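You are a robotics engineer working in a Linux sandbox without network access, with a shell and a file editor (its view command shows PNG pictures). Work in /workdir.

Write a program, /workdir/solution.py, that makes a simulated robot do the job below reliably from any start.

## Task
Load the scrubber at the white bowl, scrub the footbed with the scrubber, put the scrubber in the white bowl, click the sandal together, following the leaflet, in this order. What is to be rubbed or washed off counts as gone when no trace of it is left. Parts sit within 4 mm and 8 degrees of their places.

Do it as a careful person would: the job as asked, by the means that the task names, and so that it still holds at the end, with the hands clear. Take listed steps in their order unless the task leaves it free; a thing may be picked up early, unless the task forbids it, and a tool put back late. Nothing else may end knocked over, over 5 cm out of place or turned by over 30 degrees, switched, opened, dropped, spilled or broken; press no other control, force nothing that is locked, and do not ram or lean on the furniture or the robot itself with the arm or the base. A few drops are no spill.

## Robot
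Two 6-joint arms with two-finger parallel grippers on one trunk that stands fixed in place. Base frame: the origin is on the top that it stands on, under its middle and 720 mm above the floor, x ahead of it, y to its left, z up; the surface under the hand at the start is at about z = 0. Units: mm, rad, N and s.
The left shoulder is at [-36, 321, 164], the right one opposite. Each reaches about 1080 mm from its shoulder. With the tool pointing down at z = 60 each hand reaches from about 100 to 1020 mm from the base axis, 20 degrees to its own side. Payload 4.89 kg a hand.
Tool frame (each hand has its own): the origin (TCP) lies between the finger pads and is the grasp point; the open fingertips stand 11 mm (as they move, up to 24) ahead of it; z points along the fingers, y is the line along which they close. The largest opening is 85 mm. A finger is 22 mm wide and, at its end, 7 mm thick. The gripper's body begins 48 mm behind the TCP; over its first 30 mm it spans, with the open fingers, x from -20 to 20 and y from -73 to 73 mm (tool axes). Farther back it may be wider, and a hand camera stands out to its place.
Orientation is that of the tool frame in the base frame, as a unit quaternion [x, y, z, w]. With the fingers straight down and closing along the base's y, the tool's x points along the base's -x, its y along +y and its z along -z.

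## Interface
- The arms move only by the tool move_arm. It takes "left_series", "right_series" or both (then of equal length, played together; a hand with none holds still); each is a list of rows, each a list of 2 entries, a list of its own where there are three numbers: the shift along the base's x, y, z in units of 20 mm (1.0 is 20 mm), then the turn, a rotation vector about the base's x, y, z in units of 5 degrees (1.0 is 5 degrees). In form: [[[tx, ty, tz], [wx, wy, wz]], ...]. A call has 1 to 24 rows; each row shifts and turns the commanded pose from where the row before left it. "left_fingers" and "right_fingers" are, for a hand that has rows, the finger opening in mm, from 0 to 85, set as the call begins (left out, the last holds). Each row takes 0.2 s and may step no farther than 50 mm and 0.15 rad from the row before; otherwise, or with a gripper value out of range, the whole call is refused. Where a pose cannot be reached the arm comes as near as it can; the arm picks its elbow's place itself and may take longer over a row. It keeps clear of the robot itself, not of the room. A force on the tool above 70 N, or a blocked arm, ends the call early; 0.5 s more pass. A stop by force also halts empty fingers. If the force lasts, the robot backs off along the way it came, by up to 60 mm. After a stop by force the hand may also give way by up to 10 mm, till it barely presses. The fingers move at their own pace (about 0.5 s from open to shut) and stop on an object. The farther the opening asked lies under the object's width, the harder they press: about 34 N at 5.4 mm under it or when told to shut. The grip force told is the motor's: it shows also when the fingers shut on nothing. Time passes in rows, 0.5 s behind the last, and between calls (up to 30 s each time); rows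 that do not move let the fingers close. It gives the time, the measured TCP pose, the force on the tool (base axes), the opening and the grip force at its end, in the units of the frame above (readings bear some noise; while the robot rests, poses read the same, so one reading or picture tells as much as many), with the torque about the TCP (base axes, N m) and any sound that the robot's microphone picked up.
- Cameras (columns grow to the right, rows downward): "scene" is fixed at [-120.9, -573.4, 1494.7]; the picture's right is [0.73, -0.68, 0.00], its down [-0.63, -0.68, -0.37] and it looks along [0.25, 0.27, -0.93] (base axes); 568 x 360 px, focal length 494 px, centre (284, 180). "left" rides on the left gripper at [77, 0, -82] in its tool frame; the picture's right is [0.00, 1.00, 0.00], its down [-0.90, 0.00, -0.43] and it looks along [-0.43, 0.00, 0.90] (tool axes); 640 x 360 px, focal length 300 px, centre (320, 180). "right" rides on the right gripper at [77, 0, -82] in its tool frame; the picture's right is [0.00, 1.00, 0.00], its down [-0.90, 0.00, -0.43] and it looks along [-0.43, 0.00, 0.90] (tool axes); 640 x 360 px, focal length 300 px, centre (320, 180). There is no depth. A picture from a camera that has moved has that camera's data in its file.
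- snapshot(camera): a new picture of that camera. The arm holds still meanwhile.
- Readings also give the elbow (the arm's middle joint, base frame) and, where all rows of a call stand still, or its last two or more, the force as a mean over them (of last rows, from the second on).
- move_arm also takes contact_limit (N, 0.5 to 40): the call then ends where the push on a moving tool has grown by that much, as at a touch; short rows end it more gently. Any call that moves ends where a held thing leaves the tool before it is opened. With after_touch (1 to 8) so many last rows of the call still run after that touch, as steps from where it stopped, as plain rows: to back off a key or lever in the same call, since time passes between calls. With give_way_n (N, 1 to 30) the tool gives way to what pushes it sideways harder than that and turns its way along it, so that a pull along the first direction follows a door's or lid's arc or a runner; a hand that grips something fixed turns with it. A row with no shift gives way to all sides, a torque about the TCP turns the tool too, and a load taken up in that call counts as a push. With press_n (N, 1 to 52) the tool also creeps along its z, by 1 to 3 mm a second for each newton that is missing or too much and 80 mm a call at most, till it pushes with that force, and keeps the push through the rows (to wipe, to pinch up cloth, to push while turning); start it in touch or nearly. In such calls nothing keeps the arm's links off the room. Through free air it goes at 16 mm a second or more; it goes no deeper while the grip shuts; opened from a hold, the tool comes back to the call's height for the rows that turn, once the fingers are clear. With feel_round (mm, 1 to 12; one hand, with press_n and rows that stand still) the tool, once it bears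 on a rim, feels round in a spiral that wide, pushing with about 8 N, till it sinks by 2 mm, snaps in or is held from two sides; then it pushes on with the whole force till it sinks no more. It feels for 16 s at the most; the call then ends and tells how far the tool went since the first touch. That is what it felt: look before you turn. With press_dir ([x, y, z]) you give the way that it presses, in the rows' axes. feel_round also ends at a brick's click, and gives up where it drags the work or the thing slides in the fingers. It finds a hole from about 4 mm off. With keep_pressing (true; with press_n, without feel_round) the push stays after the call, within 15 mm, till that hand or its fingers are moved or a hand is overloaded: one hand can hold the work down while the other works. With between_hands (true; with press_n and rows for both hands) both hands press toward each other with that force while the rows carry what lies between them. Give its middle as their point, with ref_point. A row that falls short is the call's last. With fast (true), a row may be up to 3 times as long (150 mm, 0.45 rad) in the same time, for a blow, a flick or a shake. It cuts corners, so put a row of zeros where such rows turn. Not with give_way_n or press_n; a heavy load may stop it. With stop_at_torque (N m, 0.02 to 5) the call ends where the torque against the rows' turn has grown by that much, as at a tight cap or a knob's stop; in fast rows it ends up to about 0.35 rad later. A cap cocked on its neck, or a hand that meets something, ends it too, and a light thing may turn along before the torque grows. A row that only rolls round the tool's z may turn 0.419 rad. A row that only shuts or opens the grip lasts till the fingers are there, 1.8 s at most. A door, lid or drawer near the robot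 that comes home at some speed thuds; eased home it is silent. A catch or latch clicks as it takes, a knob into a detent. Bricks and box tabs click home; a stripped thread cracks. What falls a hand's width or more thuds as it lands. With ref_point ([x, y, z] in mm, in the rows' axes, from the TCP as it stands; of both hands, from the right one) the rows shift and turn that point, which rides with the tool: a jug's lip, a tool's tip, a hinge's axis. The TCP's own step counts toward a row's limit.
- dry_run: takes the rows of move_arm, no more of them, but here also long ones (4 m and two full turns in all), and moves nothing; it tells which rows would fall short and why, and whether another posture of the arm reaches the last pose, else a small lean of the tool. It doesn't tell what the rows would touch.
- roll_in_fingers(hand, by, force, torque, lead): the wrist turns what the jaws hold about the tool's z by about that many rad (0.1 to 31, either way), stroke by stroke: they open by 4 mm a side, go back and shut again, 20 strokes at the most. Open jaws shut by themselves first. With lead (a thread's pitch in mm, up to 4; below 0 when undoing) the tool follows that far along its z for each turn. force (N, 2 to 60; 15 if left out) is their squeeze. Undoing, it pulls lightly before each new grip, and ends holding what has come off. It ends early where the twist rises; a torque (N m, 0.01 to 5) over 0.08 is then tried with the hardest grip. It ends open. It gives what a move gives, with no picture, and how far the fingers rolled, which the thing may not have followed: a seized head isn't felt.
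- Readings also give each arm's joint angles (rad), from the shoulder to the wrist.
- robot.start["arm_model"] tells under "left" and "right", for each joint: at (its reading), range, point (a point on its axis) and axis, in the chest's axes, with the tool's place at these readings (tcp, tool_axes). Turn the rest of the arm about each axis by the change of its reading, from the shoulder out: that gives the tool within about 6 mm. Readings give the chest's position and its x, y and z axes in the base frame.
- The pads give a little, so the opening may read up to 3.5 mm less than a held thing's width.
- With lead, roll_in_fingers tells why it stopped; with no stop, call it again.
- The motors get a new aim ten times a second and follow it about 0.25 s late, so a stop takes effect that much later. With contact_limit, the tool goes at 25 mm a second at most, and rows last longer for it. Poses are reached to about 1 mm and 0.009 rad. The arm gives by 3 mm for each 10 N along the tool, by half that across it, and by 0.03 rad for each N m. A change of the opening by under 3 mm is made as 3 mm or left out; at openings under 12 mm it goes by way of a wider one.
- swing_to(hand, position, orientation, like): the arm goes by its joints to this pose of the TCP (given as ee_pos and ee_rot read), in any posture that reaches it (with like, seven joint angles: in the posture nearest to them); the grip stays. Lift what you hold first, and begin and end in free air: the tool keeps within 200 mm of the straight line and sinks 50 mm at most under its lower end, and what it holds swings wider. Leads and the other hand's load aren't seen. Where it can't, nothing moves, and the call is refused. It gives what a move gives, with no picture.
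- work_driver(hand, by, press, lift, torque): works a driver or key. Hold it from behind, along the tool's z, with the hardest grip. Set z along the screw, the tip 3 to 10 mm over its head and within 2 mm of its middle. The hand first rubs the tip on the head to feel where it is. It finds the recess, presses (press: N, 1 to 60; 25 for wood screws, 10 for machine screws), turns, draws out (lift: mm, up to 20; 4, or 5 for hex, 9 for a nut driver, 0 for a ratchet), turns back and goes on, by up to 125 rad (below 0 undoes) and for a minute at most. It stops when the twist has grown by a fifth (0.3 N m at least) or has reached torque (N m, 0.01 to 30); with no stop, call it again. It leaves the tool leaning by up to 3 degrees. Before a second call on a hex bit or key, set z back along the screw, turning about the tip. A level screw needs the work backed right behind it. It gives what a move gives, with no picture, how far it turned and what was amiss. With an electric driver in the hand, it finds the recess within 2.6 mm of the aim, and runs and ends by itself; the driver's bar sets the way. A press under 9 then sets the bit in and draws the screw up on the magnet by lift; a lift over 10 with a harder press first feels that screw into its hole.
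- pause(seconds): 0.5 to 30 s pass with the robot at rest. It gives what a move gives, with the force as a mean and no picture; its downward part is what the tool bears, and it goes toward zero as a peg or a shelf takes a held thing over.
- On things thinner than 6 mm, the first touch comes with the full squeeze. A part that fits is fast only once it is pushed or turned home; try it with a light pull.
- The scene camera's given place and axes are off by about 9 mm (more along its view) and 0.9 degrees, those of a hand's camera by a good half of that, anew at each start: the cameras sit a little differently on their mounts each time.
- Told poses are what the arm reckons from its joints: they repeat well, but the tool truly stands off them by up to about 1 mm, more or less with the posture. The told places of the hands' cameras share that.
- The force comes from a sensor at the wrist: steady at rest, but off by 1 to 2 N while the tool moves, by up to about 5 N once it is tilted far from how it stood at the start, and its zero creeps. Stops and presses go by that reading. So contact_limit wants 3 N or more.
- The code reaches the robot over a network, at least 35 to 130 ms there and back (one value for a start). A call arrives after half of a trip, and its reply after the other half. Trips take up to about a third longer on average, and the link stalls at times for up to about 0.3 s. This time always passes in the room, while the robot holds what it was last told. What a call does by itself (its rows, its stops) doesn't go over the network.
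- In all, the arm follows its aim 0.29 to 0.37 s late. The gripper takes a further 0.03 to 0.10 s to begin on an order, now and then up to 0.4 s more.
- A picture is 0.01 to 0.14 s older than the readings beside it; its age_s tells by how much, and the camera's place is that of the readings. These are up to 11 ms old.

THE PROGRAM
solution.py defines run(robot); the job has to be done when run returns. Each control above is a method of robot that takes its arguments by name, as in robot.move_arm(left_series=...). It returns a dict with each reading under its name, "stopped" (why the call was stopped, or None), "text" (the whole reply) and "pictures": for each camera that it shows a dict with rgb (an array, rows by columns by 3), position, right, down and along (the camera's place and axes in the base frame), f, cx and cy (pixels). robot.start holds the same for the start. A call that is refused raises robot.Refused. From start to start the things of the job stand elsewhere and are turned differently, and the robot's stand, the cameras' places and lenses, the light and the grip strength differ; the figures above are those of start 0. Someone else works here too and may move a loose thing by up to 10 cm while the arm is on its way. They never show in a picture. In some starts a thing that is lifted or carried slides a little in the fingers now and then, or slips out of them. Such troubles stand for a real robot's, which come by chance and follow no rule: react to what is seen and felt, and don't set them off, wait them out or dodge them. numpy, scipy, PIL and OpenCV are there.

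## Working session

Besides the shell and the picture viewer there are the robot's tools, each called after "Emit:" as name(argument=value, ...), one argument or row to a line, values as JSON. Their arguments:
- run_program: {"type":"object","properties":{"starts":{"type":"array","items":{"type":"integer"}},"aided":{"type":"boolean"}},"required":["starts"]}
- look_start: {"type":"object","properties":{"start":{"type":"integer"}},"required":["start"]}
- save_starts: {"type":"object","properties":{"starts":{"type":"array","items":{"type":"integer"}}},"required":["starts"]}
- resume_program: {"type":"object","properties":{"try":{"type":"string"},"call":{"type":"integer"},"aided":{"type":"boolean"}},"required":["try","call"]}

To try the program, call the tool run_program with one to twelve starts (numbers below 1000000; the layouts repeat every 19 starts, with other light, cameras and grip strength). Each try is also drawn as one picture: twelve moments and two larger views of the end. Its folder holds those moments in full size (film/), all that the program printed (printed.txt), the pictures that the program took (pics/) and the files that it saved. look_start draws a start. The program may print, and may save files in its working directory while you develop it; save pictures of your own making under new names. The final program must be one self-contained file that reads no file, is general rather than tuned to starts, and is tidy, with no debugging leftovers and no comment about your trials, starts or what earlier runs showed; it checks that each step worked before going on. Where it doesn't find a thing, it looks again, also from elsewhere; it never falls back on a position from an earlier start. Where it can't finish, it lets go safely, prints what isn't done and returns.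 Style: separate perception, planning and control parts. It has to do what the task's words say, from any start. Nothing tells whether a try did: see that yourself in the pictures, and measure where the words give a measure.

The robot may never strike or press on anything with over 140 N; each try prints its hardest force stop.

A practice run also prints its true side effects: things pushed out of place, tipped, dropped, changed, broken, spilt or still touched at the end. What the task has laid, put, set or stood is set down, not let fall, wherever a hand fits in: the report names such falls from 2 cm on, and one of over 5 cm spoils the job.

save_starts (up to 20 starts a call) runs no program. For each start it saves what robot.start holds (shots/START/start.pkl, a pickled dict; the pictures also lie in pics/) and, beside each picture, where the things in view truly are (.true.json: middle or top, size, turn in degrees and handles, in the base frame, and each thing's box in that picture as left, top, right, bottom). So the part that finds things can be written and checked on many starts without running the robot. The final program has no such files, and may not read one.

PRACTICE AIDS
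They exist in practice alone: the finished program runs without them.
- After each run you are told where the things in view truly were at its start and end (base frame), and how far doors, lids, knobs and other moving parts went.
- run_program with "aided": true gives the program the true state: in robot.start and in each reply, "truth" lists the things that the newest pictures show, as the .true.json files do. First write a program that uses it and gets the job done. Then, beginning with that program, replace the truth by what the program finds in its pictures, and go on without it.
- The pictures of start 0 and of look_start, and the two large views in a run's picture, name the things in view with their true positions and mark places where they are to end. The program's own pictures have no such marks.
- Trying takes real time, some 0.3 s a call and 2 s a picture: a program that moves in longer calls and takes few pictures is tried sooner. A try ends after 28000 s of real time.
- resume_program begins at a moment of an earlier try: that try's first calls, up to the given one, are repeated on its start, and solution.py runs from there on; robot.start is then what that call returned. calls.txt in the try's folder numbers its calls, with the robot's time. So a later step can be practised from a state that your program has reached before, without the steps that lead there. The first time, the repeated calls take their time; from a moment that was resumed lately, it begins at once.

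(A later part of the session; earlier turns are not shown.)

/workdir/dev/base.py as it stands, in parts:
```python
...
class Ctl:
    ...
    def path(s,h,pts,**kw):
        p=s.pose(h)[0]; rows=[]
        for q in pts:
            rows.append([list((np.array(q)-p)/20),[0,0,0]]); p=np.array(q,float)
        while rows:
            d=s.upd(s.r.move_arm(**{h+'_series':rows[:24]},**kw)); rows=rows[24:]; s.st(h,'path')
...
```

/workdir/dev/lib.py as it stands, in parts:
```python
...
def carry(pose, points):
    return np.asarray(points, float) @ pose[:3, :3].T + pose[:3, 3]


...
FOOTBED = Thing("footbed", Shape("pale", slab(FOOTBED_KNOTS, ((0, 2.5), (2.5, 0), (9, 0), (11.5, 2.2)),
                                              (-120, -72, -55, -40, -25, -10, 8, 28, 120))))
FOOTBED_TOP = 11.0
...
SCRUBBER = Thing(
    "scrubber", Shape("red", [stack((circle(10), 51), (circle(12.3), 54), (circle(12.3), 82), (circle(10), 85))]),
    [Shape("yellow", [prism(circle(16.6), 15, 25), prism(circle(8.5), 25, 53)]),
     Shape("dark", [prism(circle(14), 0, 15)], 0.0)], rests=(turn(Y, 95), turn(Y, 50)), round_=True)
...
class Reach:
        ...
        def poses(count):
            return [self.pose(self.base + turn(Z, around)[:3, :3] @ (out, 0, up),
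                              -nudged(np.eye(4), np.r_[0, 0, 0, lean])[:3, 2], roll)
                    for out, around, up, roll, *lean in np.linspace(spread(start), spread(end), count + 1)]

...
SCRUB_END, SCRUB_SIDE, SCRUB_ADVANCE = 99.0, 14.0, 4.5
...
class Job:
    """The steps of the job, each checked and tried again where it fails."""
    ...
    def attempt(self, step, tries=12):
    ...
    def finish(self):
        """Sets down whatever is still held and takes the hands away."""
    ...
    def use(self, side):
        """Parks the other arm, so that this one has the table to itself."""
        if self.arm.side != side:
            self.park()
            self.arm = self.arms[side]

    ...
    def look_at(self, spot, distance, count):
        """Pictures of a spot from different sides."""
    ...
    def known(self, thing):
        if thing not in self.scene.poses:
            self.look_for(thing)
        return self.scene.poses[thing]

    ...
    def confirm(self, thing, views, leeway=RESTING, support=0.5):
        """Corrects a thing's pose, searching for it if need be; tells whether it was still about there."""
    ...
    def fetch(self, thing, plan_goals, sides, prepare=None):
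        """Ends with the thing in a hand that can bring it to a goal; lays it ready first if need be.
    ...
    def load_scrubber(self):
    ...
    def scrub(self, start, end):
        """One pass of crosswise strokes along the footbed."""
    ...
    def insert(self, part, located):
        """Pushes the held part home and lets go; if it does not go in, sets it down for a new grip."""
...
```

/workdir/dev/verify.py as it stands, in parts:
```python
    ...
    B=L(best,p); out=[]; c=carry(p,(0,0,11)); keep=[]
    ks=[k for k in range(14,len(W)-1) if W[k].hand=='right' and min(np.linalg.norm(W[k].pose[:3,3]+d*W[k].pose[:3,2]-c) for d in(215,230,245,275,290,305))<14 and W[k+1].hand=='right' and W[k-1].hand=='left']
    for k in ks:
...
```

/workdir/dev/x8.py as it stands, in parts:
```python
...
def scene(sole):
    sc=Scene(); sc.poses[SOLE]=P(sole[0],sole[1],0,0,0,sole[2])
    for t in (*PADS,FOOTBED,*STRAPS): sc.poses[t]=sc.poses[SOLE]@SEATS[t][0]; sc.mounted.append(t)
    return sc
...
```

Emit:
run_program(
  starts=[246,247,248,249,250,251,252,253,254,255,256,257],
)

```text
start 246: the program ran to its end; ended at 523 s after 377 calls; force stops 0; side effects: none; picture: runs/039_start246/film.png
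truly, at the start (base frame, mm): scrubber middle [246.0, 116.0, 43.0], turned -75.0 degrees; white bowl middle [361.0, 282.0, 30.0], turned 40.0 degrees; footbed middle [240.0, -340.0, 22.0], turned -93.0 degrees; black sandal sole middle [235.0, -84.0, 15.0], turned 164.0 degrees; blue heel pad middle [389.0, -458.0, 14.0], turned -93.0 degrees; orange arch pad middle [323.0, -439.0, 14.0], turned -93.0 degrees; green ball pad middle [393.0, -367.0, 14.0], turned -55.0 degrees; wide strap middle [369.0, -227.0, 42.0], turned -93.0 degrees; narrow strap middle [365.0, -301.0, 33.0], turned -93.0 degrees; silver buckle middle [324.0, -364.0, 13.0], turned -93.0 degrees; white wipe middle [475.0, -91.0, 30.0], its own corners [[470.0, -13.0, 26.0], [408.0, -155.0, 2.0], [522.0, -179.0, 0.0], [494.0, -19.0, 24.0]], 58% lying open; yellow tape roll middle [480.0, -48.0, 15.0], turned -50.0 degrees; black left sandal middle [642.0, -18.0, 40.0], turned 45.0 degrees; yellow hand brush middle [520.0, 62.0, 12.0], turned -73.0 degrees; horsehair polish brush middle [300.0, -880.0, 19.0], turned -78.0 degrees; stain remover spray trigger middle [620.0, -841.0, 180.0], turned to -0.0 degrees (shut 0.0, open 20.0)
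truly, at the end (base frame, mm): scrubber middle [360.0, 281.0, 48.0], turned -31.0 degrees; white bowl middle [361.0, 282.0, 30.0], turned 40.0 degrees; footbed middle [237.0, -84.0, 28.0], turned 163.0 degrees; bowl top [361.0, 282.0, 5.0], turned 40.0 degrees; black sandal sole middle [236.0, -83.0, 15.0], turned 163.0 degrees; wide strap middle [240.0, -85.0, 56.0], turned -16.0 degrees; narrow strap middle [183.0, -68.0, 47.0], turned -17.0 degrees; silver buckle middle [240.0, -85.0, 90.0], turned -16.0 degrees; steel pump dish middle [630.0, 242.0, 95.0], slid to -0.0 (shut 0.0, open 6.0)
truly, parts that move: stain remover spray trigger turns from 0 (shut) to 20 (open) degrees: -0 at the start, -0 to -0 on the way, -0 at the end; steel pump dish slides from 0 (shut) to 6 (open) mm: -0 at the start, -0 to -0 on the way, -0 at the end
Done: look round
Done: load the scrubber and scrub the footbed
Done: put the scrubber in the white bowl
Done: put the green pad in
Done: put the orange pad in
Done: put the blue pad in
Done: put the footbed in
Done: put the narrow strap in
Done: put the wide strap in
Done: put the buckle in
Done: look the sandal over
The job is done.

start 247: the program ran to its end; ended at 661 s after 466 calls; force stops 0; side effects: none; picture: runs/039_start247/film.png
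truly, at the start (base frame, mm): scrubber middle [237.0, 155.0, 43.0], turned -73.0 degrees; white bowl middle [253.0, 276.0, 30.0], turned -10.0 degrees; footbed middle [267.0, -356.0, 22.0], turned -90.0 degrees; bowl top [253.0, 276.0, 5.0], turned -10.0 degrees; black sandal sole middle [230.0, -41.0, 15.0], turned 118.0 degrees; blue heel pad middle [442.0, -468.0, 14.0], turned -172.0 degrees; orange arch pad middle [329.0, -505.0, 12.0], turned -178.0 degrees; green ball pad middle [420.0, -390.0, 14.0], turned -90.0 degrees; wide strap middle [447.0, -221.0, 25.0], turned 37.0 degrees; narrow strap middle [390.0, -310.0, 33.0], turned -90.0 degrees; silver buckle middle [343.0, -421.0, 13.0], turned 58.0 degrees; cream brush cup middle [310.0, -570.0, 48.0], turned -90.0 degrees; green screw cap middle [620.0, -610.0, 165.0], turned -90.0 degrees; sandal leaflet middle [590.0, -390.0, 120.0], turned -90.0 degrees; sponge middle [450.0, -610.0, 16.0]; sandal board middle [335.0, -355.0, 11.0], turned -90.0 degrees
truly, at the end (base frame, mm): scrubber middle [253.0, 276.0, 48.0], turned -37.0 degrees; white bowl middle [253.0, 276.0, 30.0], turned -10.0 degrees; footbed middle [232.0, -42.0, 28.0], turned 118.0 degrees; bowl top [253.0, 276.0, 5.0], turned -10.0 degrees; black sandal sole middle [231.0, -42.0, 15.0], turned 118.0 degrees; wide strap middle [233.0, -46.0, 56.0], turned -62.0 degrees; narrow strap middle [205.0, 7.0, 47.0], turned -62.0 degrees; silver buckle middle [233.0, -46.0, 90.0], turned 118.0 degrees; steel pump dish middle [630.0, 242.0, 95.0], slid to -0.0 (shut 0.0, open 6.0)
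truly, parts that move: steel pump dish slides from 0 (shut) to 6 (open) mm: -0 at the start, -0 to -0 on the way, -0 at the end
Done: look round
Done: load the scrubber and scrub the footbed
Done: put the scrubber in the white bowl
Done: put the green pad in
Done: put the orange pad in
Done: put the blue pad in
Done: put the footbed in
Done: put the narrow strap in
Done: put the wide strap in
Done: put the buckle in
Done: look the sandal over
The job is done.

start 248: the program ran to its end; ended at 582 s after 394 calls; force stops 0; side effects: none; picture: runs/039_start248/film.png
truly, at the start (base frame, mm): white bowl middle [325.0, 222.0, 30.0], turned -36.0 degrees; footbed middle [255.0, -406.0, 22.0], turned -86.0 degrees; bowl top [325.0, 222.0, 5.0], turned -36.0 degrees; black sandal sole middle [239.0, -96.0, 15.0], turned 89.0 degrees; blue heel pad middle [434.0, -541.0, 13.0], turned 108.0 degrees; orange arch pad middle [344.0, -513.0, 14.0], turned -19.0 degrees; green ball pad middle [433.0, -423.0, 14.0], turned -36.0 degrees; wide strap middle [415.0, -290.0, 29.0], turned -49.0 degrees; narrow strap middle [375.0, -352.0, 33.0], turned -86.0 degrees; silver buckle middle [342.0, -419.0, 13.0], turned -86.0 degrees; steel dish for used swabs middle [300.0, -750.0, 9.0], turned -2.0 degrees; horsehair polish brush middle [300.0, -930.0, 19.0], turned -78.0 degrees; cream brush cup middle [310.0, -620.0, 48.0], turned -90.0 degrees; pale blue toothbrush middle [415.0, 41.0, 7.0], turned 95.0 degrees; white wipe middle [475.0, -141.0, 30.0], its own corners [[470.0, -63.0, 26.0], [408.0, -205.0, 2.0], [522.0, -229.0, 0.0], [494.0, -69.0, 24.0]], 58% lying open; yellow tape roll middle [480.0, -98.0, 15.0], turned -50.0 degrees
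truly, at the end (base frame, mm): scrubber middle [325.0, 222.0, 48.0], turned -30.0 degrees; white bowl middle [325.0, 222.0, 30.0], turned -36.0 degrees; footbed middle [239.0, -98.0, 28.0], turned 90.0 degrees; bowl top [325.0, 222.0, 5.0], turned -36.0 degrees; black sandal sole middle [239.0, -97.0, 15.0], turned 90.0 degrees; wide strap middle [239.0, -102.0, 56.0], turned -90.0 degrees; narrow strap middle [239.0, -42.0, 47.0], turned -90.0 degrees; silver buckle middle [239.0, -102.0, 90.0], turned -90.0 degrees
truly, parts that move: steel pump dish slides from 0 (shut) to 6 (open) mm: -0 at the start, -0 to -0 on the way, -0 at the end
Done: look round
Done: load the scrubber and scrub the footbed
Done: put the scrubber in the white bowl
Done: put the green pad in
Done: put the orange pad in
Done: put the blue pad in
Done: put the footbed in
Done: put the narrow strap in
Done: put the wide strap in
Done: put the buckle in
Done: look the sandal over
The job is done.

start 249: the program ran to its end; ended at 667 s after 455 calls; force stops 0; side effects: none; picture: runs/039_start249/film.png
truly, at the start (base frame, mm): scrubber middle [255.0, 155.0, 43.0], turned -87.0 degrees; white bowl middle [351.0, 257.0, 30.0], turned -89.0 degrees; footbed middle [249.0, -358.0, 22.0], turned -91.0 degrees; black sandal sole middle [269.0, -110.0, 15.0], turned -4.0 degrees; blue heel pad middle [419.0, -454.0, 14.0], turned -162.0 degrees; orange arch pad middle [417.0, -509.0, 12.0], turned -3.0 degrees; green ball pad middle [401.0, -394.0, 14.0], turned -91.0 degrees; wide strap middle [399.0, -256.0, 29.0], turned -62.0 degrees; narrow strap middle [372.0, -314.0, 33.0], turned -91.0 degrees; silver buckle middle [334.0, -378.0, 13.0], turned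 -91.0 degrees; white wipe middle [475.0, -91.0, 30.0], its own corners [[470.0, -13.0, 26.0], [408.0, -155.0, 2.0], [522.0, -179.0, 0.0], [494.0, -19.0, 24.0]], 58% lying open; black left sandal middle [642.0, -18.0, 40.0], turned 45.0 degrees; yellow hand brush middle [520.0, 62.0, 12.0], turned -73.0 degrees; yellow tape roll middle [480.0, -48.0, 15.0], turned -50.0 degrees; steel pump dish middle [630.0, 242.0, 95.0], slid to -0.0 (shut 0.0, open 6.0); steel pump collar middle [630.0, 242.0, 48.0], turned -81.0 degrees
truly, at the end (base frame, mm): scrubber middle [349.0, 257.0, 48.0], turned -70.0 degrees; white bowl middle [351.0, 257.0, 30.0], turned -89.0 degrees; footbed middle [268.0, -110.0, 28.0], turned -4.0 degrees; bowl top [351.0, 257.0, 5.0], turned -89.0 degrees; black sandal sole middle [269.0, -110.0, 15.0], turned -4.0 degrees; wide strap middle [264.0, -109.0, 56.0], turned -4.0 degrees; narrow strap middle [324.0, -114.0, 47.0], turned 176.0 degrees; silver buckle middle [264.0, -109.0, 90.0], turned -5.0 degrees; steel pump dish middle [630.0, 242.0, 95.0], slid to -0.0 (shut 0.0, open 6.0)
truly, parts that move: steel pump dish slides from 0 (shut) to 6 (open) mm: -0 at the start, -0 to -0 on the way, -0 at the end; stain remover spray trigger turns from 0 (shut) to 20 (open) degrees: -0 at the start, -0 to -0 on the way, -0 at the end
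Done: look round
Done: load the scrubber and scrub the footbed
Done: put the scrubber in the white bowl
Setback: the green pad slipped out of the fingers
Done: put the green pad in
Done: put the orange pad in
Done: put the blue pad in
Done: put the footbed in
Done: put the narrow strap in
Done: put the wide strap in
Done: put the buckle in
Done: look the sandal over
The job is done.

start 250: the program ran to its end; ended at 533 s after 392 calls; force stops 0; side effects: none; picture: runs/039_start250/film.png
truly, at the start (base frame, mm): scrubber middle [237.0, 171.0, 43.0], turned -71.0 degrees; white bowl middle [309.0, 303.0, 30.0], turned -98.0 degrees; footbed middle [267.0, -356.0, 22.0], turned -90.0 degrees; bowl top [309.0, 303.0, 5.0], turned -98.0 degrees; black sandal sole middle [221.0, -54.0, 15.0], turned -41.0 degrees; blue heel pad middle [422.0, -465.0, 14.0], turned -90.0 degrees; orange arch pad middle [359.0, -503.0, 13.0], turned -6.0 degrees; green ball pad middle [420.0, -390.0, 14.0], turned -90.0 degrees; wide strap middle [390.0, -235.0, 42.0], turned -90.0 degrees; narrow strap middle [390.0, -310.0, 33.0], turned -90.0 degrees; silver buckle middle [355.0, -422.0, 13.0], turned -49.0 degrees; white wipe middle [475.0, -91.0, 30.0], its own corners [[470.0, -13.0, 26.0], [408.0, -155.0, 2.0], [522.0, -179.0, 0.0], [494.0, -19.0, 24.0]], 58% lying open; horsehair polish brush middle [300.0, -880.0, 19.0], turned -78.0 degrees; yellow tape roll middle [480.0, -48.0, 15.0], turned -50.0 degrees; yellow hand brush middle [520.0, 62.0, 12.0], turned -73.0 degrees; steel dish for used swabs middle [300.0, -700.0, 9.0], turned -2.0 degrees
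truly, at the end (base frame, mm): scrubber middle [308.0, 303.0, 48.0], turned -37.0 degrees; white bowl middle [309.0, 303.0, 30.0], turned -98.0 degrees; footbed middle [221.0, -53.0, 28.0], turned -41.0 degrees; bowl top [309.0, 303.0, 5.0], turned -98.0 degrees; black sandal sole middle [221.0, -53.0, 15.0], turned -41.0 degrees; wide strap middle [218.0, -50.0, 56.0], turned -41.0 degrees; narrow strap middle [263.0, -89.0, 47.0], turned -41.0 degrees; silver buckle middle [218.0, -50.0, 90.0], turned -41.0 degrees; steel pump dish middle [630.0, 242.0, 95.0], slid to -0.0 (shut 0.0, open 6.0)
truly, parts that move: steel pump dish slides from 0 (shut) to 6 (open) mm: -0 at the start, -0 to -0 on the way, -0 at the end
Done: look round
Done: load the scrubber and scrub the footbed
Done: put the scrubber in the white bowl
Done: put the green pad in
Done: put the orange pad in
Done: put the blue pad in
Done: put the footbed in
Done: put the narrow strap in
Done: put the wide strap in
Done: put the buckle in
Done: look the sandal over
The job is done.

start 251: the program ran to its end; ended at 552 s after 390 calls; force stops 0; side effects: none; picture: runs/039_start251/film.png
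truly, at the start (base frame, mm): scrubber middle [239.0, 168.0, 43.0], turned -79.0 degrees; white bowl middle [357.0, 308.0, 30.0], turned 16.0 degrees; footbed middle [231.0, -344.0, 22.0], turned -98.0 degrees; bowl top [357.0, 308.0, 5.0], turned 16.0 degrees; black sandal sole middle [222.0, -37.0, 15.0], turned 79.0 degrees; blue heel pad middle [369.0, -475.0, 14.0], turned -98.0 degrees; orange arch pad middle [300.0, -480.0, 14.0], turned 32.0 degrees; green ball pad middle [378.0, -400.0, 14.0], turned -98.0 degrees; wide strap middle [370.0, -243.0, 42.0], turned -98.0 degrees; narrow strap middle [360.0, -317.0, 33.0], turned -98.0 degrees; silver buckle middle [319.0, -403.0, 13.0], turned 74.0 degrees; white wipe middle [475.0, -91.0, 30.0], its own corners [[470.0, -13.0, 26.0], [408.0, -155.0, 2.0], [522.0, -179.0, 0.0], [494.0, -19.0, 24.0]], 58% lying open; horsehair polish brush middle [300.0, -880.0, 19.0], turned -78.0 degrees; yellow tape roll middle [480.0, -48.0, 15.0], turned -50.0 degrees; steel dish for used swabs middle [300.0, -700.0, 9.0], turned -2.0 degrees; yellow hand brush middle [520.0, 62.0, 12.0], turned -73.0 degrees
truly, at the end (base frame, mm): scrubber middle [356.0, 306.0, 48.0], turned -49.0 degrees; white bowl middle [357.0, 308.0, 30.0], turned 16.0 degrees; footbed middle [223.0, -36.0, 28.0], turned 79.0 degrees; bowl top [357.0, 308.0, 5.0], turned 16.0 degrees; black sandal sole middle [223.0, -36.0, 15.0], turned 79.0 degrees; wide strap middle [222.0, -40.0, 56.0], turned -101.0 degrees; narrow strap middle [234.0, 19.0, 47.0], turned -101.0 degrees; silver buckle middle [222.0, -40.0, 90.0], turned 79.0 degrees; steel pump dish middle [630.0, 242.0, 95.0], slid to -0.0 (shut 0.0, open 6.0)
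truly, parts that move: steel pump dish slides from 0 (shut) to 6 (open) mm: -0 at the start, -0 to -0 on the way, -0 at the end
Done: look round
Done: load the scrubber and scrub the footbed
Done: put the scrubber in the white bowl
Done: put the green pad in
Done: put the orange pad in
Done: put the blue pad in
Done: put the footbed in
Done: put the narrow strap in
Done: put the wide strap in
Done: put the buckle in
Done: look the sandal over
The job is done.

start 252: the program ran to its end; ended at 557 s after 394 calls; force stops 0; side effects: none; picture: runs/039_start252/film.png
truly, at the start (base frame, mm): scrubber middle [252.0, 115.0, 43.0], turned -60.0 degrees; white bowl middle [351.0, 268.0, 30.0], turned 108.0 degrees; footbed middle [245.0, -362.0, 22.0], turned -87.0 degrees; bowl top [351.0, 268.0, 5.0], turned 108.0 degrees; black sandal sole middle [248.0, -42.0, 15.0], turned -18.0 degrees; blue heel pad middle [443.0, -468.0, 13.0], turned 151.0 degrees; orange arch pad middle [343.0, -485.0, 14.0], turned -33.0 degrees; green ball pad middle [464.0, -377.0, 6.0], turned 162.0 degrees; wide strap middle [362.0, -236.0, 42.0], turned -87.0 degrees; narrow strap middle [366.0, -311.0, 33.0], turned -87.0 degrees; silver buckle middle [331.0, -377.0, 13.0], turned -87.0 degrees; white wipe middle [475.0, -91.0, 30.0], its own corners [[470.0, -13.0, 26.0], [408.0, -155.0, 2.0], [522.0, -179.0, 0.0], [494.0, -19.0, 24.0]], 58% lying open; yellow tape roll middle [480.0, -48.0, 15.0], turned -50.0 degrees; yellow hand brush middle [520.0, 62.0, 12.0], turned -73.0 degrees; stain remover spray trigger middle [620.0, -841.0, 180.0], turned to -0.0 degrees (shut 0.0, open 20.0); black left sandal middle [642.0, -18.0, 40.0], turned 45.0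 degrees
truly, at the end (base frame, mm): scrubber middle [350.0, 268.0, 48.0], turned -15.0 degrees; white bowl middle [351.0, 268.0, 30.0], turned 108.0 degrees; footbed middle [249.0, -41.0, 28.0], turned -18.0 degrees; bowl top [351.0, 268.0, 5.0], turned 108.0 degrees; black sandal sole middle [249.0, -40.0, 15.0], turned -18.0 degrees; wide strap middle [244.0, -39.0, 56.0], turned -18.0 degrees; narrow strap middle [301.0, -57.0, 47.0], turned -18.0 degrees; silver buckle middle [244.0, -39.0, 90.0], turned -18.0 degrees; steel pump dish middle [630.0, 242.0, 95.0], slid to -0.0 (shut 0.0, open 6.0)
truly, parts that move: stain remover spray trigger turns from 0 (shut) to 20 (open) degrees: -0 at the start, -0 to -0 on the way, -0 at the end; steel pump dish slides from 0 (shut) to 6 (open) mm: -0 at the start, -0 to -0 on the way, -0 at the end
Done: look round
Done: load the scrubber and scrub the footbed
Done: put the scrubber in the white bowl
Done: put the green pad in
Done: put the orange pad in
Done: put the blue pad in
Done: put the footbed in
Done: put the narrow strap in
Done: put the wide strap in
Done: put the buckle in
Done: look the sandal over
The job is done.

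start 253: the program ran to its end; ended at 623 s after 472 calls; force stops 0; side effects: none; picture: runs/039_start253/film.png
truly, at the start (base frame, mm): scrubber middle [237.0, 141.0, 43.0], turned -92.0 degrees; white bowl middle [286.0, 261.0, 30.0], turned 48.0 degrees; footbed middle [267.0, -356.0, 22.0], turned -90.0 degrees; black sandal sole middle [295.0, -46.0, 15.0], turned -90.0 degrees; blue heel pad middle [464.0, -467.0, 11.0], turned 90.0 degrees; orange arch pad middle [367.0, -473.0, 14.0], turned -147.0 degrees; green ball pad middle [452.0, -396.0, 14.0], turned 161.0 degrees; wide strap middle [436.0, -229.0, 28.0], turned -71.0 degrees; narrow strap middle [390.0, -310.0, 33.0], turned -90.0 degrees; silver buckle middle [348.0, -405.0, 13.0], turned -138.0 degrees; green screw cap middle [620.0, -610.0, 165.0], turned -90.0 degrees; blue screw cap middle [630.0, -720.0, 145.0], turned -90.0 degrees; shoe soap bottle middle [620.0, -610.0, 85.0], turned -90.0 degrees; stain remover spray trigger middle [620.0, -841.0, 180.0], turned to -0.0 degrees (shut 0.0, open 20.0); alcohol refill bottle middle [630.0, -720.0, 75.0], turned -90.0 degrees; sandal leaflet middle [590.0, -390.0, 120.0], turned -90.0 degrees
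truly, at the end (base frame, mm): scrubber middle [286.0, 260.0, 48.0], turned -37.0 degrees; white bowl middle [286.0, 261.0, 30.0], turned 48.0 degrees; footbed middle [296.0, -44.0, 28.0], turned -89.0 degrees; bowl top [286.0, 261.0, 5.0], turned 48.0 degrees; black sandal sole middle [296.0, -45.0, 15.0], turned -90.0 degrees; wide strap middle [296.0, -40.0, 56.0], turned -90.0 degrees; narrow strap middle [296.0, -100.0, 47.0], turned -90.0 degrees; silver buckle middle [296.0, -40.0, 90.0], turned -90.0 degrees; steel pump dish middle [630.0, 242.0, 95.0], slid to -0.0 (shut 0.0, open 6.0)
truly, parts that move: stain remover spray trigger turns from 0 (shut) to 20 (open) degrees: -0 at the start, -0 to -0 on the way, -0 at the end; steel pump dish slides from 0 (shut) to 6 (open) mm: -0 at the start, -0 to -0 on the way, -0 at the end
Done: look round
Done: load the scrubber and scrub the footbed
Done: put the scrubber in the white bowl
Done: put the green pad in
Setback: the orange pad slipped out of the fingers
Done: put the orange pad in
Done: put the blue pad in
Done: put the footbed in
The narrow strap is not where it was.
Done: put the narrow strap in
Done: put the wide strap in
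The buckle is not where it was.
Done: put the buckle in
Done: look the sandal over
The job is done.

start 254: the program ran to its end; ended at 687 s after 435 calls; force stops 0; side effects: none; picture: runs/039_start254/film.png
truly, at the start (base frame, mm): white bowl middle [345.0, 284.0, 30.0], turned 106.0 degrees; footbed middle [229.0, -369.0, 22.0], turned -89.0 degrees; black sandal sole middle [307.0, -61.0, 15.0], turned -86.0 degrees; blue heel pad middle [386.0, -475.0, 14.0], turned -89.0 degrees; orange arch pad middle [319.0, -461.0, 14.0], turned -89.0 degrees; green ball pad middle [382.0, -400.0, 14.0], turned -89.0 degrees; wide strap middle [350.0, -270.0, 29.0], turned 78.0 degrees; narrow strap middle [351.0, -321.0, 33.0], turned -89.0 degrees; silver buckle middle [314.0, -386.0, 13.0], turned -89.0 degrees; white wipe middle [475.0, -91.0, 30.0], its own corners [[470.0, -13.0, 26.0], [408.0, -155.0, 2.0], [522.0, -179.0, 0.0], [494.0, -19.0, 24.0]], 58% lying open; black left sandal middle [642.0, -18.0, 40.0], turned 45.0 degrees; yellow tape roll middle [480.0, -48.0, 15.0], turned -50.0 degrees; yellow hand brush middle [520.0, 62.0, 12.0], turned -73.0 degrees; horsehair polish brush middle [300.0, -880.0, 19.0], turned -78.0 degrees; steel dish for used swabs middle [300.0, -700.0, 9.0], turned -2.0 degrees; steel pump dish middle [630.0, 242.0, 95.0], slid to -0.0 (shut 0.0, open 6.0)
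truly, at the end (base frame, mm): scrubber middle [345.0, 283.0, 48.0], turned -50.0 degrees; white bowl middle [345.0, 284.0, 30.0], turned 106.0 degrees; footbed middle [308.0, -58.0, 28.0], turned -86.0 degrees; bowl top [345.0, 284.0, 5.0], turned 106.0 degrees; black sandal sole middle [308.0, -59.0, 15.0], turned -86.0 degrees; wide strap middle [308.0, -54.0, 56.0], turned -86.0 degrees; narrow strap middle [312.0, -114.0, 47.0], turned -86.0 degrees; silver buckle middle [308.0, -54.0, 90.0], turned -86.0 degrees; steel pump dish middle [630.0, 242.0, 95.0], slid to -0.0 (shut 0.0, open 6.0)
truly, parts that move: steel pump dish slides from 0 (shut) to 6 (open) mm: -0 at the start, -0 to -0 on the way, -0 at the end
Done: look round
Done: load the scrubber and scrub the footbed
Done: put the scrubber in the white bowl
Done: put the green pad in
Done: put the orange pad in
Done: put the blue pad in
Done: put the footbed in
Done: put the narrow strap in
Done: put the wide strap in
Done: put the buckle in
Done: look the sandal over
The job is done.

start 255: the program ran to its end; ended at 557 s after 406 calls; force stops 0; side effects: none; picture: runs/039_start255/film.png
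truly, at the start (base frame, mm): scrubber middle [242.0, 155.0, 43.0], turned -89.0 degrees; white bowl middle [355.0, 314.0, 30.0], turned -91.0 degrees; footbed middle [279.0, -344.0, 22.0], turned -89.0 degrees; bowl top [355.0, 314.0, 5.0], turned -91.0 degrees; black sandal sole middle [261.0, -103.0, 15.0], turned 0.0 degrees; blue heel pad middle [465.0, -456.0, 14.0], turned -88.0 degrees; orange arch pad middle [370.0, -437.0, 14.0], turned -89.0 degrees; green ball pad middle [451.0, -367.0, 14.0], turned -172.0 degrees; wide strap middle [400.0, -221.0, 42.0], turned -89.0 degrees; narrow strap middle [401.0, -296.0, 33.0], turned -89.0 degrees; silver buckle middle [365.0, -362.0, 13.0], turned -89.0 degrees; green screw cap middle [620.0, -610.0, 165.0], turned -90.0 degrees; sandal leaflet middle [590.0, -390.0, 120.0], turned -90.0 degrees; cream brush cup middle [310.0, -570.0, 48.0], turned -90.0 degrees; sandal board middle [347.0, -342.0, 11.0], turned -89.0 degrees; sponge middle [450.0, -610.0, 16.0]
truly, at the end (base frame, mm): scrubber middle [354.0, 313.0, 48.0], turned -61.0 degrees; white bowl middle [355.0, 314.0, 30.0], turned -91.0 degrees; footbed middle [261.0, -102.0, 28.0], turned 0.0 degrees; bowl top [355.0, 314.0, 5.0], turned -91.0 degrees; black sandal sole middle [261.0, -102.0, 15.0], turned 0.0 degrees; wide strap middle [256.0, -102.0, 56.0], turned 0.0 degrees; narrow strap middle [316.0, -103.0, 47.0], turned 0.0 degrees; silver buckle middle [256.0, -102.0, 90.0], turned -1.0 degrees; steel pump dish middle [630.0, 242.0, 95.0], slid to -0.0 (shut 0.0, open 6.0)
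truly, parts that move: steel pump dish slides from 0 (shut) to 6 (open) mm: -0 at the start, -0 to -0 on the way, -0 at the end
Done: look round
Done: load the scrubber and scrub the footbed
Done: put the scrubber in the white bowl
Done: put the green pad in
Done: put the orange pad in
Done: put the blue pad in
Done: put the footbed in
Done: put the narrow strap in
Setback: the wide strap slipped out of the fingers
Done: put the wide strap in
Done: put the buckle in
Done: look the sandal over
The job is done.

start 256: the program ran to its end; ended at 561 s after 408 calls; force stops 0; side effects: none; picture: runs/039_start256/film.png
truly, at the start (base frame, mm): white bowl middle [252.0, 289.0, 30.0], turned -171.0 degrees; footbed middle [267.0, -356.0, 22.0], turned -90.0 degrees; bowl top [252.0, 289.0, 5.0], turned -171.0 degrees; black sandal sole middle [216.0, -106.0, 15.0], turned 9.0 degrees; blue heel pad middle [433.0, -511.0, 11.0], turned 47.0 degrees; orange arch pad middle [355.0, -479.0, 14.0], turned 170.0 degrees; green ball pad middle [420.0, -390.0, 14.0], turned -90.0 degrees; wide strap middle [390.0, -235.0, 42.0], turned -90.0 degrees; narrow strap middle [390.0, -310.0, 33.0], turned -90.0 degrees; silver buckle middle [353.0, -420.0, 13.0], turned -16.0 degrees; white wipe middle [475.0, -91.0, 30.0], its own corners [[470.0, -13.0, 26.0], [408.0, -155.0, 2.0], [522.0, -179.0, 0.0], [494.0, -19.0, 24.0]], 58% lying open; yellow tape roll middle [480.0, -48.0, 15.0], turned -50.0 degrees; black left sandal middle [642.0, -18.0, 40.0], turned 45.0 degrees; yellow hand brush middle [520.0, 62.0, 12.0], turned -73.0 degrees; steel pump dish middle [630.0, 242.0, 95.0], slid to -0.0 (shut 0.0, open 6.0); steel pump collar middle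 [630.0, 242.0, 48.0], turned -81.0 degrees
truly, at the end (base frame, mm): scrubber middle [252.0, 288.0, 48.0], turned -38.0 degrees; white bowl middle [252.0, 289.0, 30.0], turned -171.0 degrees; footbed middle [218.0, -105.0, 28.0], turned 9.0 degrees; bowl top [252.0, 289.0, 5.0], turned -171.0 degrees; black sandal sole middle [218.0, -105.0, 15.0], turned 9.0 degrees; wide strap middle [213.0, -105.0, 56.0], turned 9.0 degrees; narrow strap middle [273.0, -96.0, 47.0], turned 9.0 degrees; silver buckle middle [213.0, -105.0, 90.0], turned 9.0 degrees; steel pump dish middle [630.0, 242.0, 95.0], slid to -0.0 (shut 0.0, open 6.0)
truly, parts that move: steel pump dish slides from 0 (shut) to 6 (open) mm: -0 at the start, -0 to -0 on the way, -0 at the end
Done: look round
Done: load the scrubber and scrub the footbed
Done: put the scrubber in the white bowl
Setback: the green pad slipped out of the fingers
Done: put the green pad in
Done: put the orange pad in
Done: put the blue pad in
Done: put the footbed in
Done: put the narrow strap in
Done: put the wide strap in
Done: put the buckle in
Done: look the sandal over
The job is done.

start 257: the program ran to its end; ended at 581 s after 413 calls; force stops 0; side effects: none; picture: runs/039_start257/film.png
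truly, at the start (base frame, mm): scrubber middle [234.0, 105.0, 43.0], turned -87.0 degrees; white bowl middle [285.0, 231.0, 30.0], turned -79.0 degrees; footbed middle [245.0, -398.0, 22.0], turned -93.0 degrees; black sandal sole middle [316.0, -92.0, 15.0], turned 93.0 degrees; blue heel pad middle [404.0, -555.0, 13.0], turned -55.0 degrees; orange arch pad middle [328.0, -496.0, 14.0], turned -93.0 degrees; green ball pad middle [396.0, -440.0, 14.0], turned -93.0 degrees; wide strap middle [415.0, -290.0, 29.0], turned 59.0 degrees; narrow strap middle [370.0, -358.0, 33.0], turned -93.0 degrees; silver buckle middle [329.0, -421.0, 13.0], turned -93.0 degrees; steel dish for used swabs middle [300.0, -750.0, 9.0], turned -2.0 degrees; horsehair polish brush middle [300.0, -930.0, 19.0], turned -78.0 degrees; yellow hand brush middle [520.0, 12.0, 12.0], turned -73.0 degrees; cream brush cup middle [310.0, -620.0, 48.0], turned -90.0 degrees; steel pump dish middle [630.0, 192.0, 95.0], slid to -0.0 (shut 0.0, open 6.0); white wipe middle [475.0, -141.0, 30.0], its own corners [[470.0, -63.0, 26.0], [408.0, -205.0, 2.0], [522.0, -229.0, 0.0], [494.0, -69.0, 24.0]], 58% lying open
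truly, at the end (base frame, mm): scrubber middle [285.0, 231.0, 48.0], turned -38.0 degrees; white bowl middle [285.0, 231.0, 30.0], turned -79.0 degrees; footbed middle [317.0, -94.0, 28.0], turned 93.0 degrees; bowl top [285.0, 231.0, 5.0], turned -79.0 degrees; black sandal sole middle [317.0, -93.0, 15.0], turned 93.0 degrees; wide strap middle [317.0, -97.0, 56.0], turned -87.0 degrees; narrow strap middle [314.0, -37.0, 47.0], turned -87.0 degrees; silver buckle middle [317.0, -97.0, 90.0], turned -86.0 degrees; steel pump dish middle [630.0, 192.0, 95.0], slid to -0.0 (shut 0.0, open 6.0)
truly, parts that move: steel pump dish slides from 0 (shut) to 6 (open) mm: -0 at the start, -0 to -0 on the way, -0 at the end
Done: look round
Done: load the scrubber and scrub the footbed
Done: put the scrubber in the white bowl
Done: put the green pad in
Done: put the orange pad in
Done: put the blue pad in
Done: put the footbed in
Done: put the narrow strap in
Done: put the wide strap in
Done: put the buckle in
Done: look the sandal over
The job is done.
```

```bash
cd /workdir; sed -i 's/W\[:7\]/W[:8]/g; s/range(14,len/range(15,len/' dev/verify.py; python3 dev/verify.py 39 246 247 248 249 250 251 252 253 254 255 256 257 2>&1 | tail -14; ls runs/039_start246
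```

```text
246 ['0mm2/-0.3%']
247 ['0mm2/0.8%']
248 ['0mm2/0.9%']
249 ['0mm2/0.3%']
250 ['0mm2/1.2%']
251 ['0mm2/1.8%']
252 ['0mm2/0.5%']
253 ['0mm2/0.5%']
254 ['0mm2/2.1%']
255 ['0mm2/0.7%']
256 ['0mm2/0.8%']
257 ['0mm2/1.6%']
calls.txt
film
film.png
pics
printed.txt
solution.py
```

View /workdir/v/dirt.png

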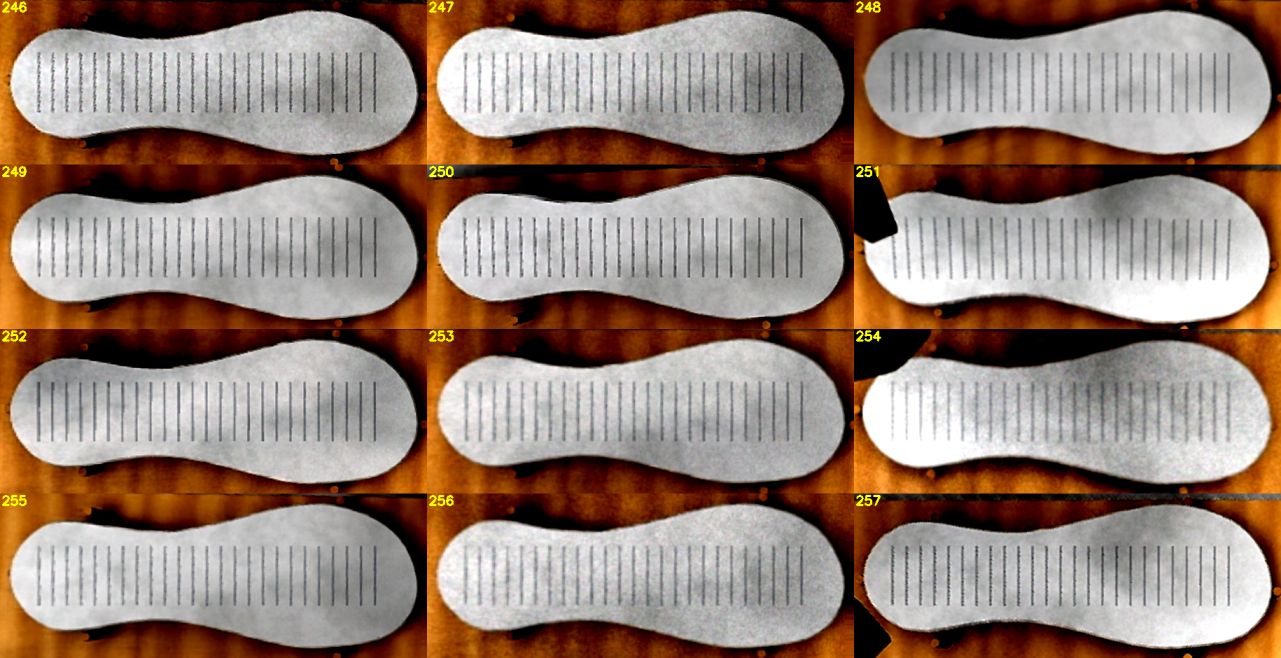

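View /workdir/runs/039_start253/film.png

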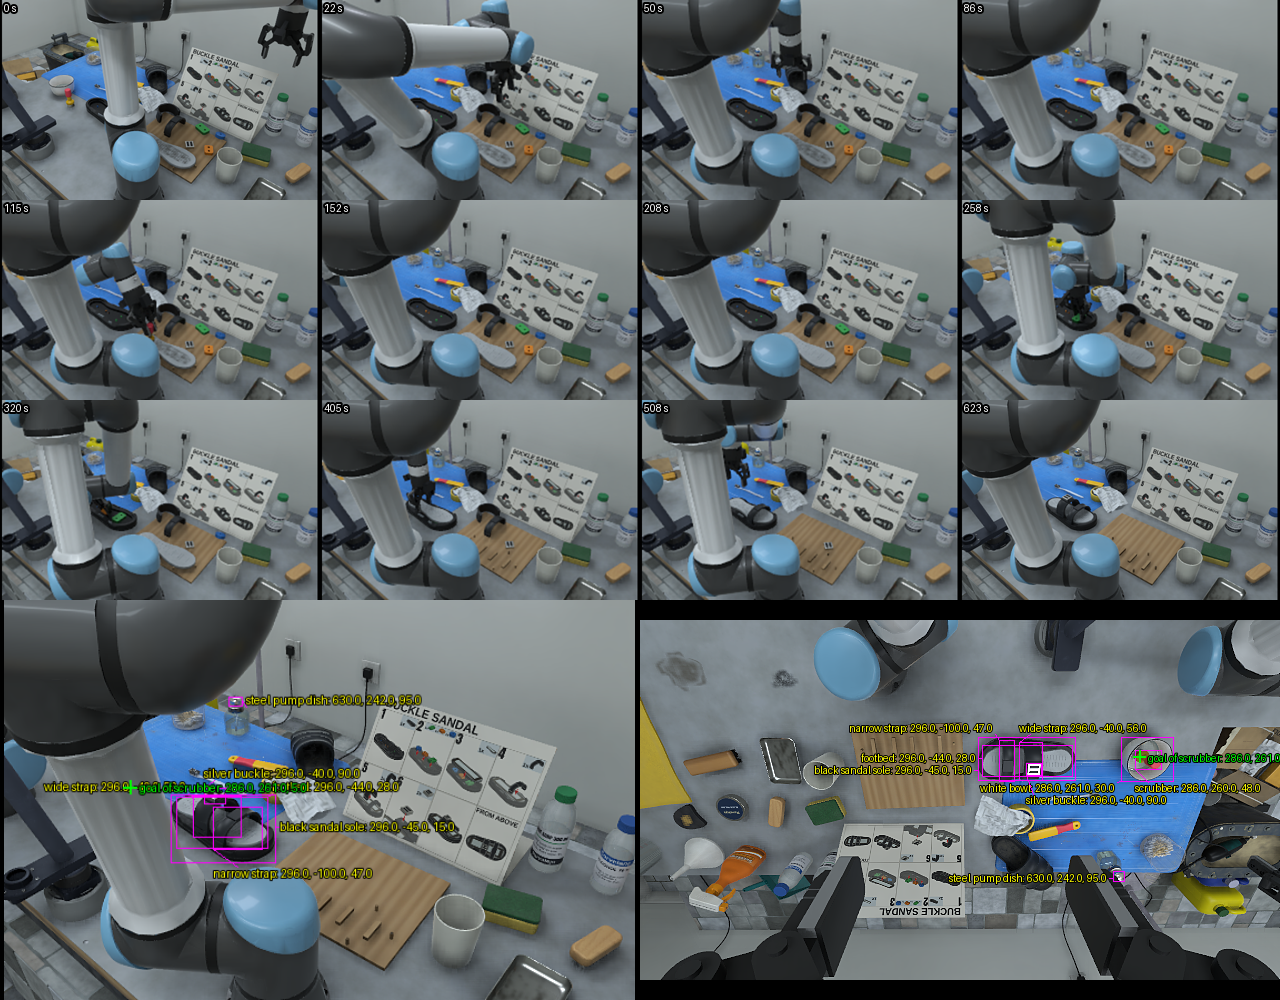

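```bash
cd /workdir; cat > dev/cfg.py <<'E'
SKIP=[]
MAXSB=4
STARTS=[]
QUEUE=[]
E
cat > solution.py <<'E'
import sys,pickle
sys.path.insert(0,'/workdir/dev')
import devrun, lib
from lib import *
def main(robot):
    job=Job(robot); job.attempt(job.survey); job.scrubber_home=job.known(SCRUBBER)[:3,3]*(1,1,0); keep=[]
    def look():
        job.use('right'); views=job.look_at(carry(job.known(FOOTBED),(0,0,FOOTBED_TOP)),230,2); job.confirm(FOOTBED,views)
        for v in views: v.cache={}
        keep.append((views,job.scene.poses[FOOTBED])); pickle.dump(keep,open('keep.pkl','wb'))
    def one(k):
        job.fetch(SCRUBBER,job.scrubbing_goals,['left']); job.load_scrubber(); w=(-1)**k; job.scrub(-w*SCRUB_END,w*SCRUB_END)
    job.attempt(look)
    for k in range(5):
        job.attempt(lambda:one(k))
        if k in(0,1,4): job.attempt(look)
    job.attempt(job.put_scrubber_away); job.finish()
def run(robot): devrun.run(robot,main)
E
cat dev/dirtview.py | head -20
```

```text
import sys,re; sys.path.insert(0,'/workdir/dev')
from data import *; import rep
def rect(v,pose,s=2.5,lo=.75,hi=1.12):
    cells=grid(np.arange(-122,122,1/s),np.arange(-47,47,1/s),FOOTBED_TOP)
    im=sample(v.rgb.astype(np.float32),v.project(carry(pose,cells))).transpose(1,0,2)
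    m=np.median(im[int(30*s):int(64*s),int(30*s):-int(30*s)].reshape(-1,3),0)
    return (np.clip((im/m-lo)/(hi-lo),0,1)*255).astype(np.uint8)[...,::-1].copy()
def poses(n,s):
    out=[];last=None
    for l in open(f'/workdir/runs/{n:03d}_start{s}/log.txt'):
        m=re.match(r'\s*(\d+)/(\d+)\s+(follow|find) footbed True \[sup \S+ n\d+ \((\S+) (\S+) (\S+) \| (\S+) (\S+) (\S+)\)',l)
        if m:
            f=[float(x) for x in m.groups()[3:]]; last=pose_of(Rotation.from_euler('xyz',f[3:],degrees=True).as_matrix(),f[:3])
        m=re.match(r'\s*(\d+)/(\d+)\s+dirt',l)
        if m: out.append((int(m[2]),last))
    return out
if __name__=='__main__':
    rows=[]
    for a in sys.argv[1:]:
        n,s=map(int,a.split(':')); W=rep.views(n,s)
```

Emit:
run_program(
  starts=[246,249,251],
  aided=true,
)

```text
start 246: the program ran to its end; ended at 443 s after 260 calls; force stops 0; side effects: none; picture: runs/040_start246/film.png
truly, at the start (base frame, mm): scrubber middle [246.0, 116.0, 43.0], turned -75.0 degrees; white bowl middle [361.0, 282.0, 30.0], turned 40.0 degrees; footbed middle [240.0, -340.0, 22.0], turned -93.0 degrees; black sandal sole middle [235.0, -84.0, 15.0], turned 164.0 degrees; blue heel pad middle [389.0, -458.0, 14.0], turned -93.0 degrees; orange arch pad middle [323.0, -439.0, 14.0], turned -93.0 degrees; green ball pad middle [393.0, -367.0, 14.0], turned -55.0 degrees; wide strap middle [369.0, -227.0, 42.0], turned -93.0 degrees; narrow strap middle [365.0, -301.0, 33.0], turned -93.0 degrees; silver buckle middle [324.0, -364.0, 13.0], turned -93.0 degrees; white wipe middle [475.0, -91.0, 30.0], its own corners [[470.0, -13.0, 26.0], [408.0, -155.0, 2.0], [522.0, -179.0, 0.0], [494.0, -19.0, 24.0]], 58% lying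 open; yellow tape roll middle [480.0, -48.0, 15.0], turned -50.0 degrees; black left sandal middle [642.0, -18.0, 40.0], turned 45.0 degrees; yellow hand brush middle [520.0, 62.0, 12.0], turned -73.0 degrees; horsehair polish brush middle [300.0, -880.0, 19.0], turned -78.0 degrees; stain remover spray trigger middle [620.0, -841.0, 180.0], turned to -0.0 degrees (shut 0.0, open 20.0)
truly, at the end (base frame, mm): scrubber middle [361.0, 280.0, 48.0], turned -48.0 degrees; white bowl middle [361.0, 282.0, 30.0], turned 40.0 degrees; footbed middle [241.0, -341.0, 22.0], turned -93.0 degrees; bowl top [361.0, 282.0, 5.0], turned 40.0 degrees; black sandal sole middle [235.0, -84.0, 15.0], turned 164.0 degrees; blue heel pad middle [389.0, -458.0, 14.0], turned -93.0 degrees; orange arch pad middle [323.0, -439.0, 14.0], turned -93.0 degrees; green ball pad middle [393.0, -367.0, 14.0], turned -55.0 degrees; wide strap middle [369.0, -227.0, 42.0], turned -93.0 degrees; narrow strap middle [365.0, -301.0, 33.0], turned -93.0 degrees; silver buckle middle [324.0, -364.0, 13.0], turned -93.0 degrees; steel pump dish middle [630.0, 242.0, 95.0], slid to -0.0 (shut 0.0, open 6.0)
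truly, parts that move: stain remover spray trigger turns from 0 (shut) to 20 (open) degrees: -0 at the start, -0 to -0 on the way, -0 at the end; steel pump dish slides from 0 (shut) to 6 (open) mm: -0 at the start, -0 to -0 on the way, -0 at the end

start 249: the program ran to its end; ended at 440 s after 254 calls; force stops 0; side effects: none; picture: runs/040_start249/film.png
truly, at the start (base frame, mm): scrubber middle [255.0, 155.0, 43.0], turned -87.0 degrees; white bowl middle [351.0, 257.0, 30.0], turned -89.0 degrees; footbed middle [249.0, -358.0, 22.0], turned -91.0 degrees; black sandal sole middle [269.0, -110.0, 15.0], turned -4.0 degrees; blue heel pad middle [419.0, -454.0, 14.0], turned -162.0 degrees; orange arch pad middle [417.0, -509.0, 12.0], turned -3.0 degrees; green ball pad middle [401.0, -394.0, 14.0], turned -91.0 degrees; wide strap middle [399.0, -256.0, 29.0], turned -62.0 degrees; narrow strap middle [372.0, -314.0, 33.0], turned -91.0 degrees; silver buckle middle [334.0, -378.0, 13.0], turned -91.0 degrees; white wipe middle [475.0, -91.0, 30.0], its own corners [[470.0, -13.0, 26.0], [408.0, -155.0, 2.0], [522.0, -179.0, 0.0], [494.0, -19.0, 24.0]], 58% lying open; black left sandal middle [642.0, -18.0, 40.0], turned 45.0 degrees; yellow hand brush middle [520.0, 62.0, 12.0], turned -73.0 degrees; yellow tape roll middle [480.0, -48.0, 15.0], turned -50.0 degrees; steel pump dish middle [630.0, 242.0, 95.0], slid to -0.0 (shut 0.0, open 6.0); steel pump collar middle [630.0, 242.0, 48.0], turned -81.0 degrees
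truly, at the end (base frame, mm): scrubber middle [350.0, 257.0, 48.0], turned -68.0 degrees; white bowl middle [351.0, 257.0, 30.0], turned -89.0 degrees; footbed middle [250.0, -360.0, 22.0], turned -90.0 degrees; bowl top [351.0, 257.0, 5.0], turned -89.0 degrees; black sandal sole middle [269.0, -110.0, 15.0], turned -4.0 degrees; blue heel pad middle [419.0, -454.0, 14.0], turned -162.0 degrees; orange arch pad middle [417.0, -510.0, 12.0], turned -2.0 degrees; green ball pad middle [401.0, -394.0, 14.0], turned -91.0 degrees; wide strap middle [399.0, -256.0, 29.0], turned -61.0 degrees; narrow strap middle [372.0, -314.0, 33.0], turned -91.0 degrees; silver buckle middle [333.0, -379.0, 13.0], turned -91.0 degrees; steel pump dish middle [630.0, 242.0, 95.0], slid to -0.0 (shut 0.0, open 6.0)
truly, parts that move: steel pump dish slides from 0 (shut) to 6 (open) mm: -0 at the start, -0 to -0 on the way, -0 at the end; stain remover spray trigger turns from 0 (shut) to 20 (open) degrees: -0 at the start, -0 to -0 on the way, -0 at the end

start 251: the program ran to its end; ended at 456 s after 279 calls; force stops 0; side effects: none; picture: runs/040_start251/film.png
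truly, at the start (base frame, mm): scrubber middle [239.0, 168.0, 43.0], turned -79.0 degrees; white bowl middle [357.0, 308.0, 30.0], turned 16.0 degrees; footbed middle [231.0, -344.0, 22.0], turned -98.0 degrees; bowl top [357.0, 308.0, 5.0], turned 16.0 degrees; black sandal sole middle [222.0, -37.0, 15.0], turned 79.0 degrees; blue heel pad middle [369.0, -475.0, 14.0], turned -98.0 degrees; orange arch pad middle [300.0, -480.0, 14.0], turned 32.0 degrees; green ball pad middle [378.0, -400.0, 14.0], turned -98.0 degrees; wide strap middle [370.0, -243.0, 42.0], turned -98.0 degrees; narrow strap middle [360.0, -317.0, 33.0], turned -98.0 degrees; silver buckle middle [319.0, -403.0, 13.0], turned 74.0 degrees; white wipe middle [475.0, -91.0, 30.0], its own corners [[470.0, -13.0, 26.0], [408.0, -155.0, 2.0], [522.0, -179.0, 0.0], [494.0, -19.0, 24.0]], 58% lying open; horsehair polish brush middle [300.0, -880.0, 19.0], turned -78.0 degrees; yellow tape roll middle [480.0, -48.0, 15.0], turned -50.0 degrees; steel dish for used swabs middle [300.0, -700.0, 9.0], turned -2.0 degrees; yellow hand brush middle [520.0, 62.0, 12.0], turned -73.0 degrees
truly, at the end (base frame, mm): scrubber middle [356.0, 305.0, 48.0], turned -43.0 degrees; white bowl middle [357.0, 307.0, 30.0], turned 16.0 degrees; footbed middle [236.0, -347.0, 24.0], turned -104.0 degrees; bowl top [357.0, 307.0, 5.0], turned 16.0 degrees; black sandal sole middle [222.0, -37.0, 15.0], turned 79.0 degrees; blue heel pad middle [369.0, -475.0, 14.0], turned -98.0 degrees; orange arch pad middle [300.0, -480.0, 14.0], turned 32.0 degrees; green ball pad middle [378.0, -400.0, 14.0], turned -98.0 degrees; wide strap middle [370.0, -243.0, 42.0], turned -98.0 degrees; narrow strap middle [360.0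, -317.0, 33.0], turned -98.0 degrees; silver buckle middle [319.0, -403.0, 13.0], turned 74.0 degrees; steel pump dish middle [630.0, 242.0, 95.0], slid to -0.0 (shut 0.0, open 6.0)
truly, parts that move: steel pump dish slides from 0 (shut) to 6 (open) mm: -0 at the start, -0 to -0 on the way, -0 at the end
```

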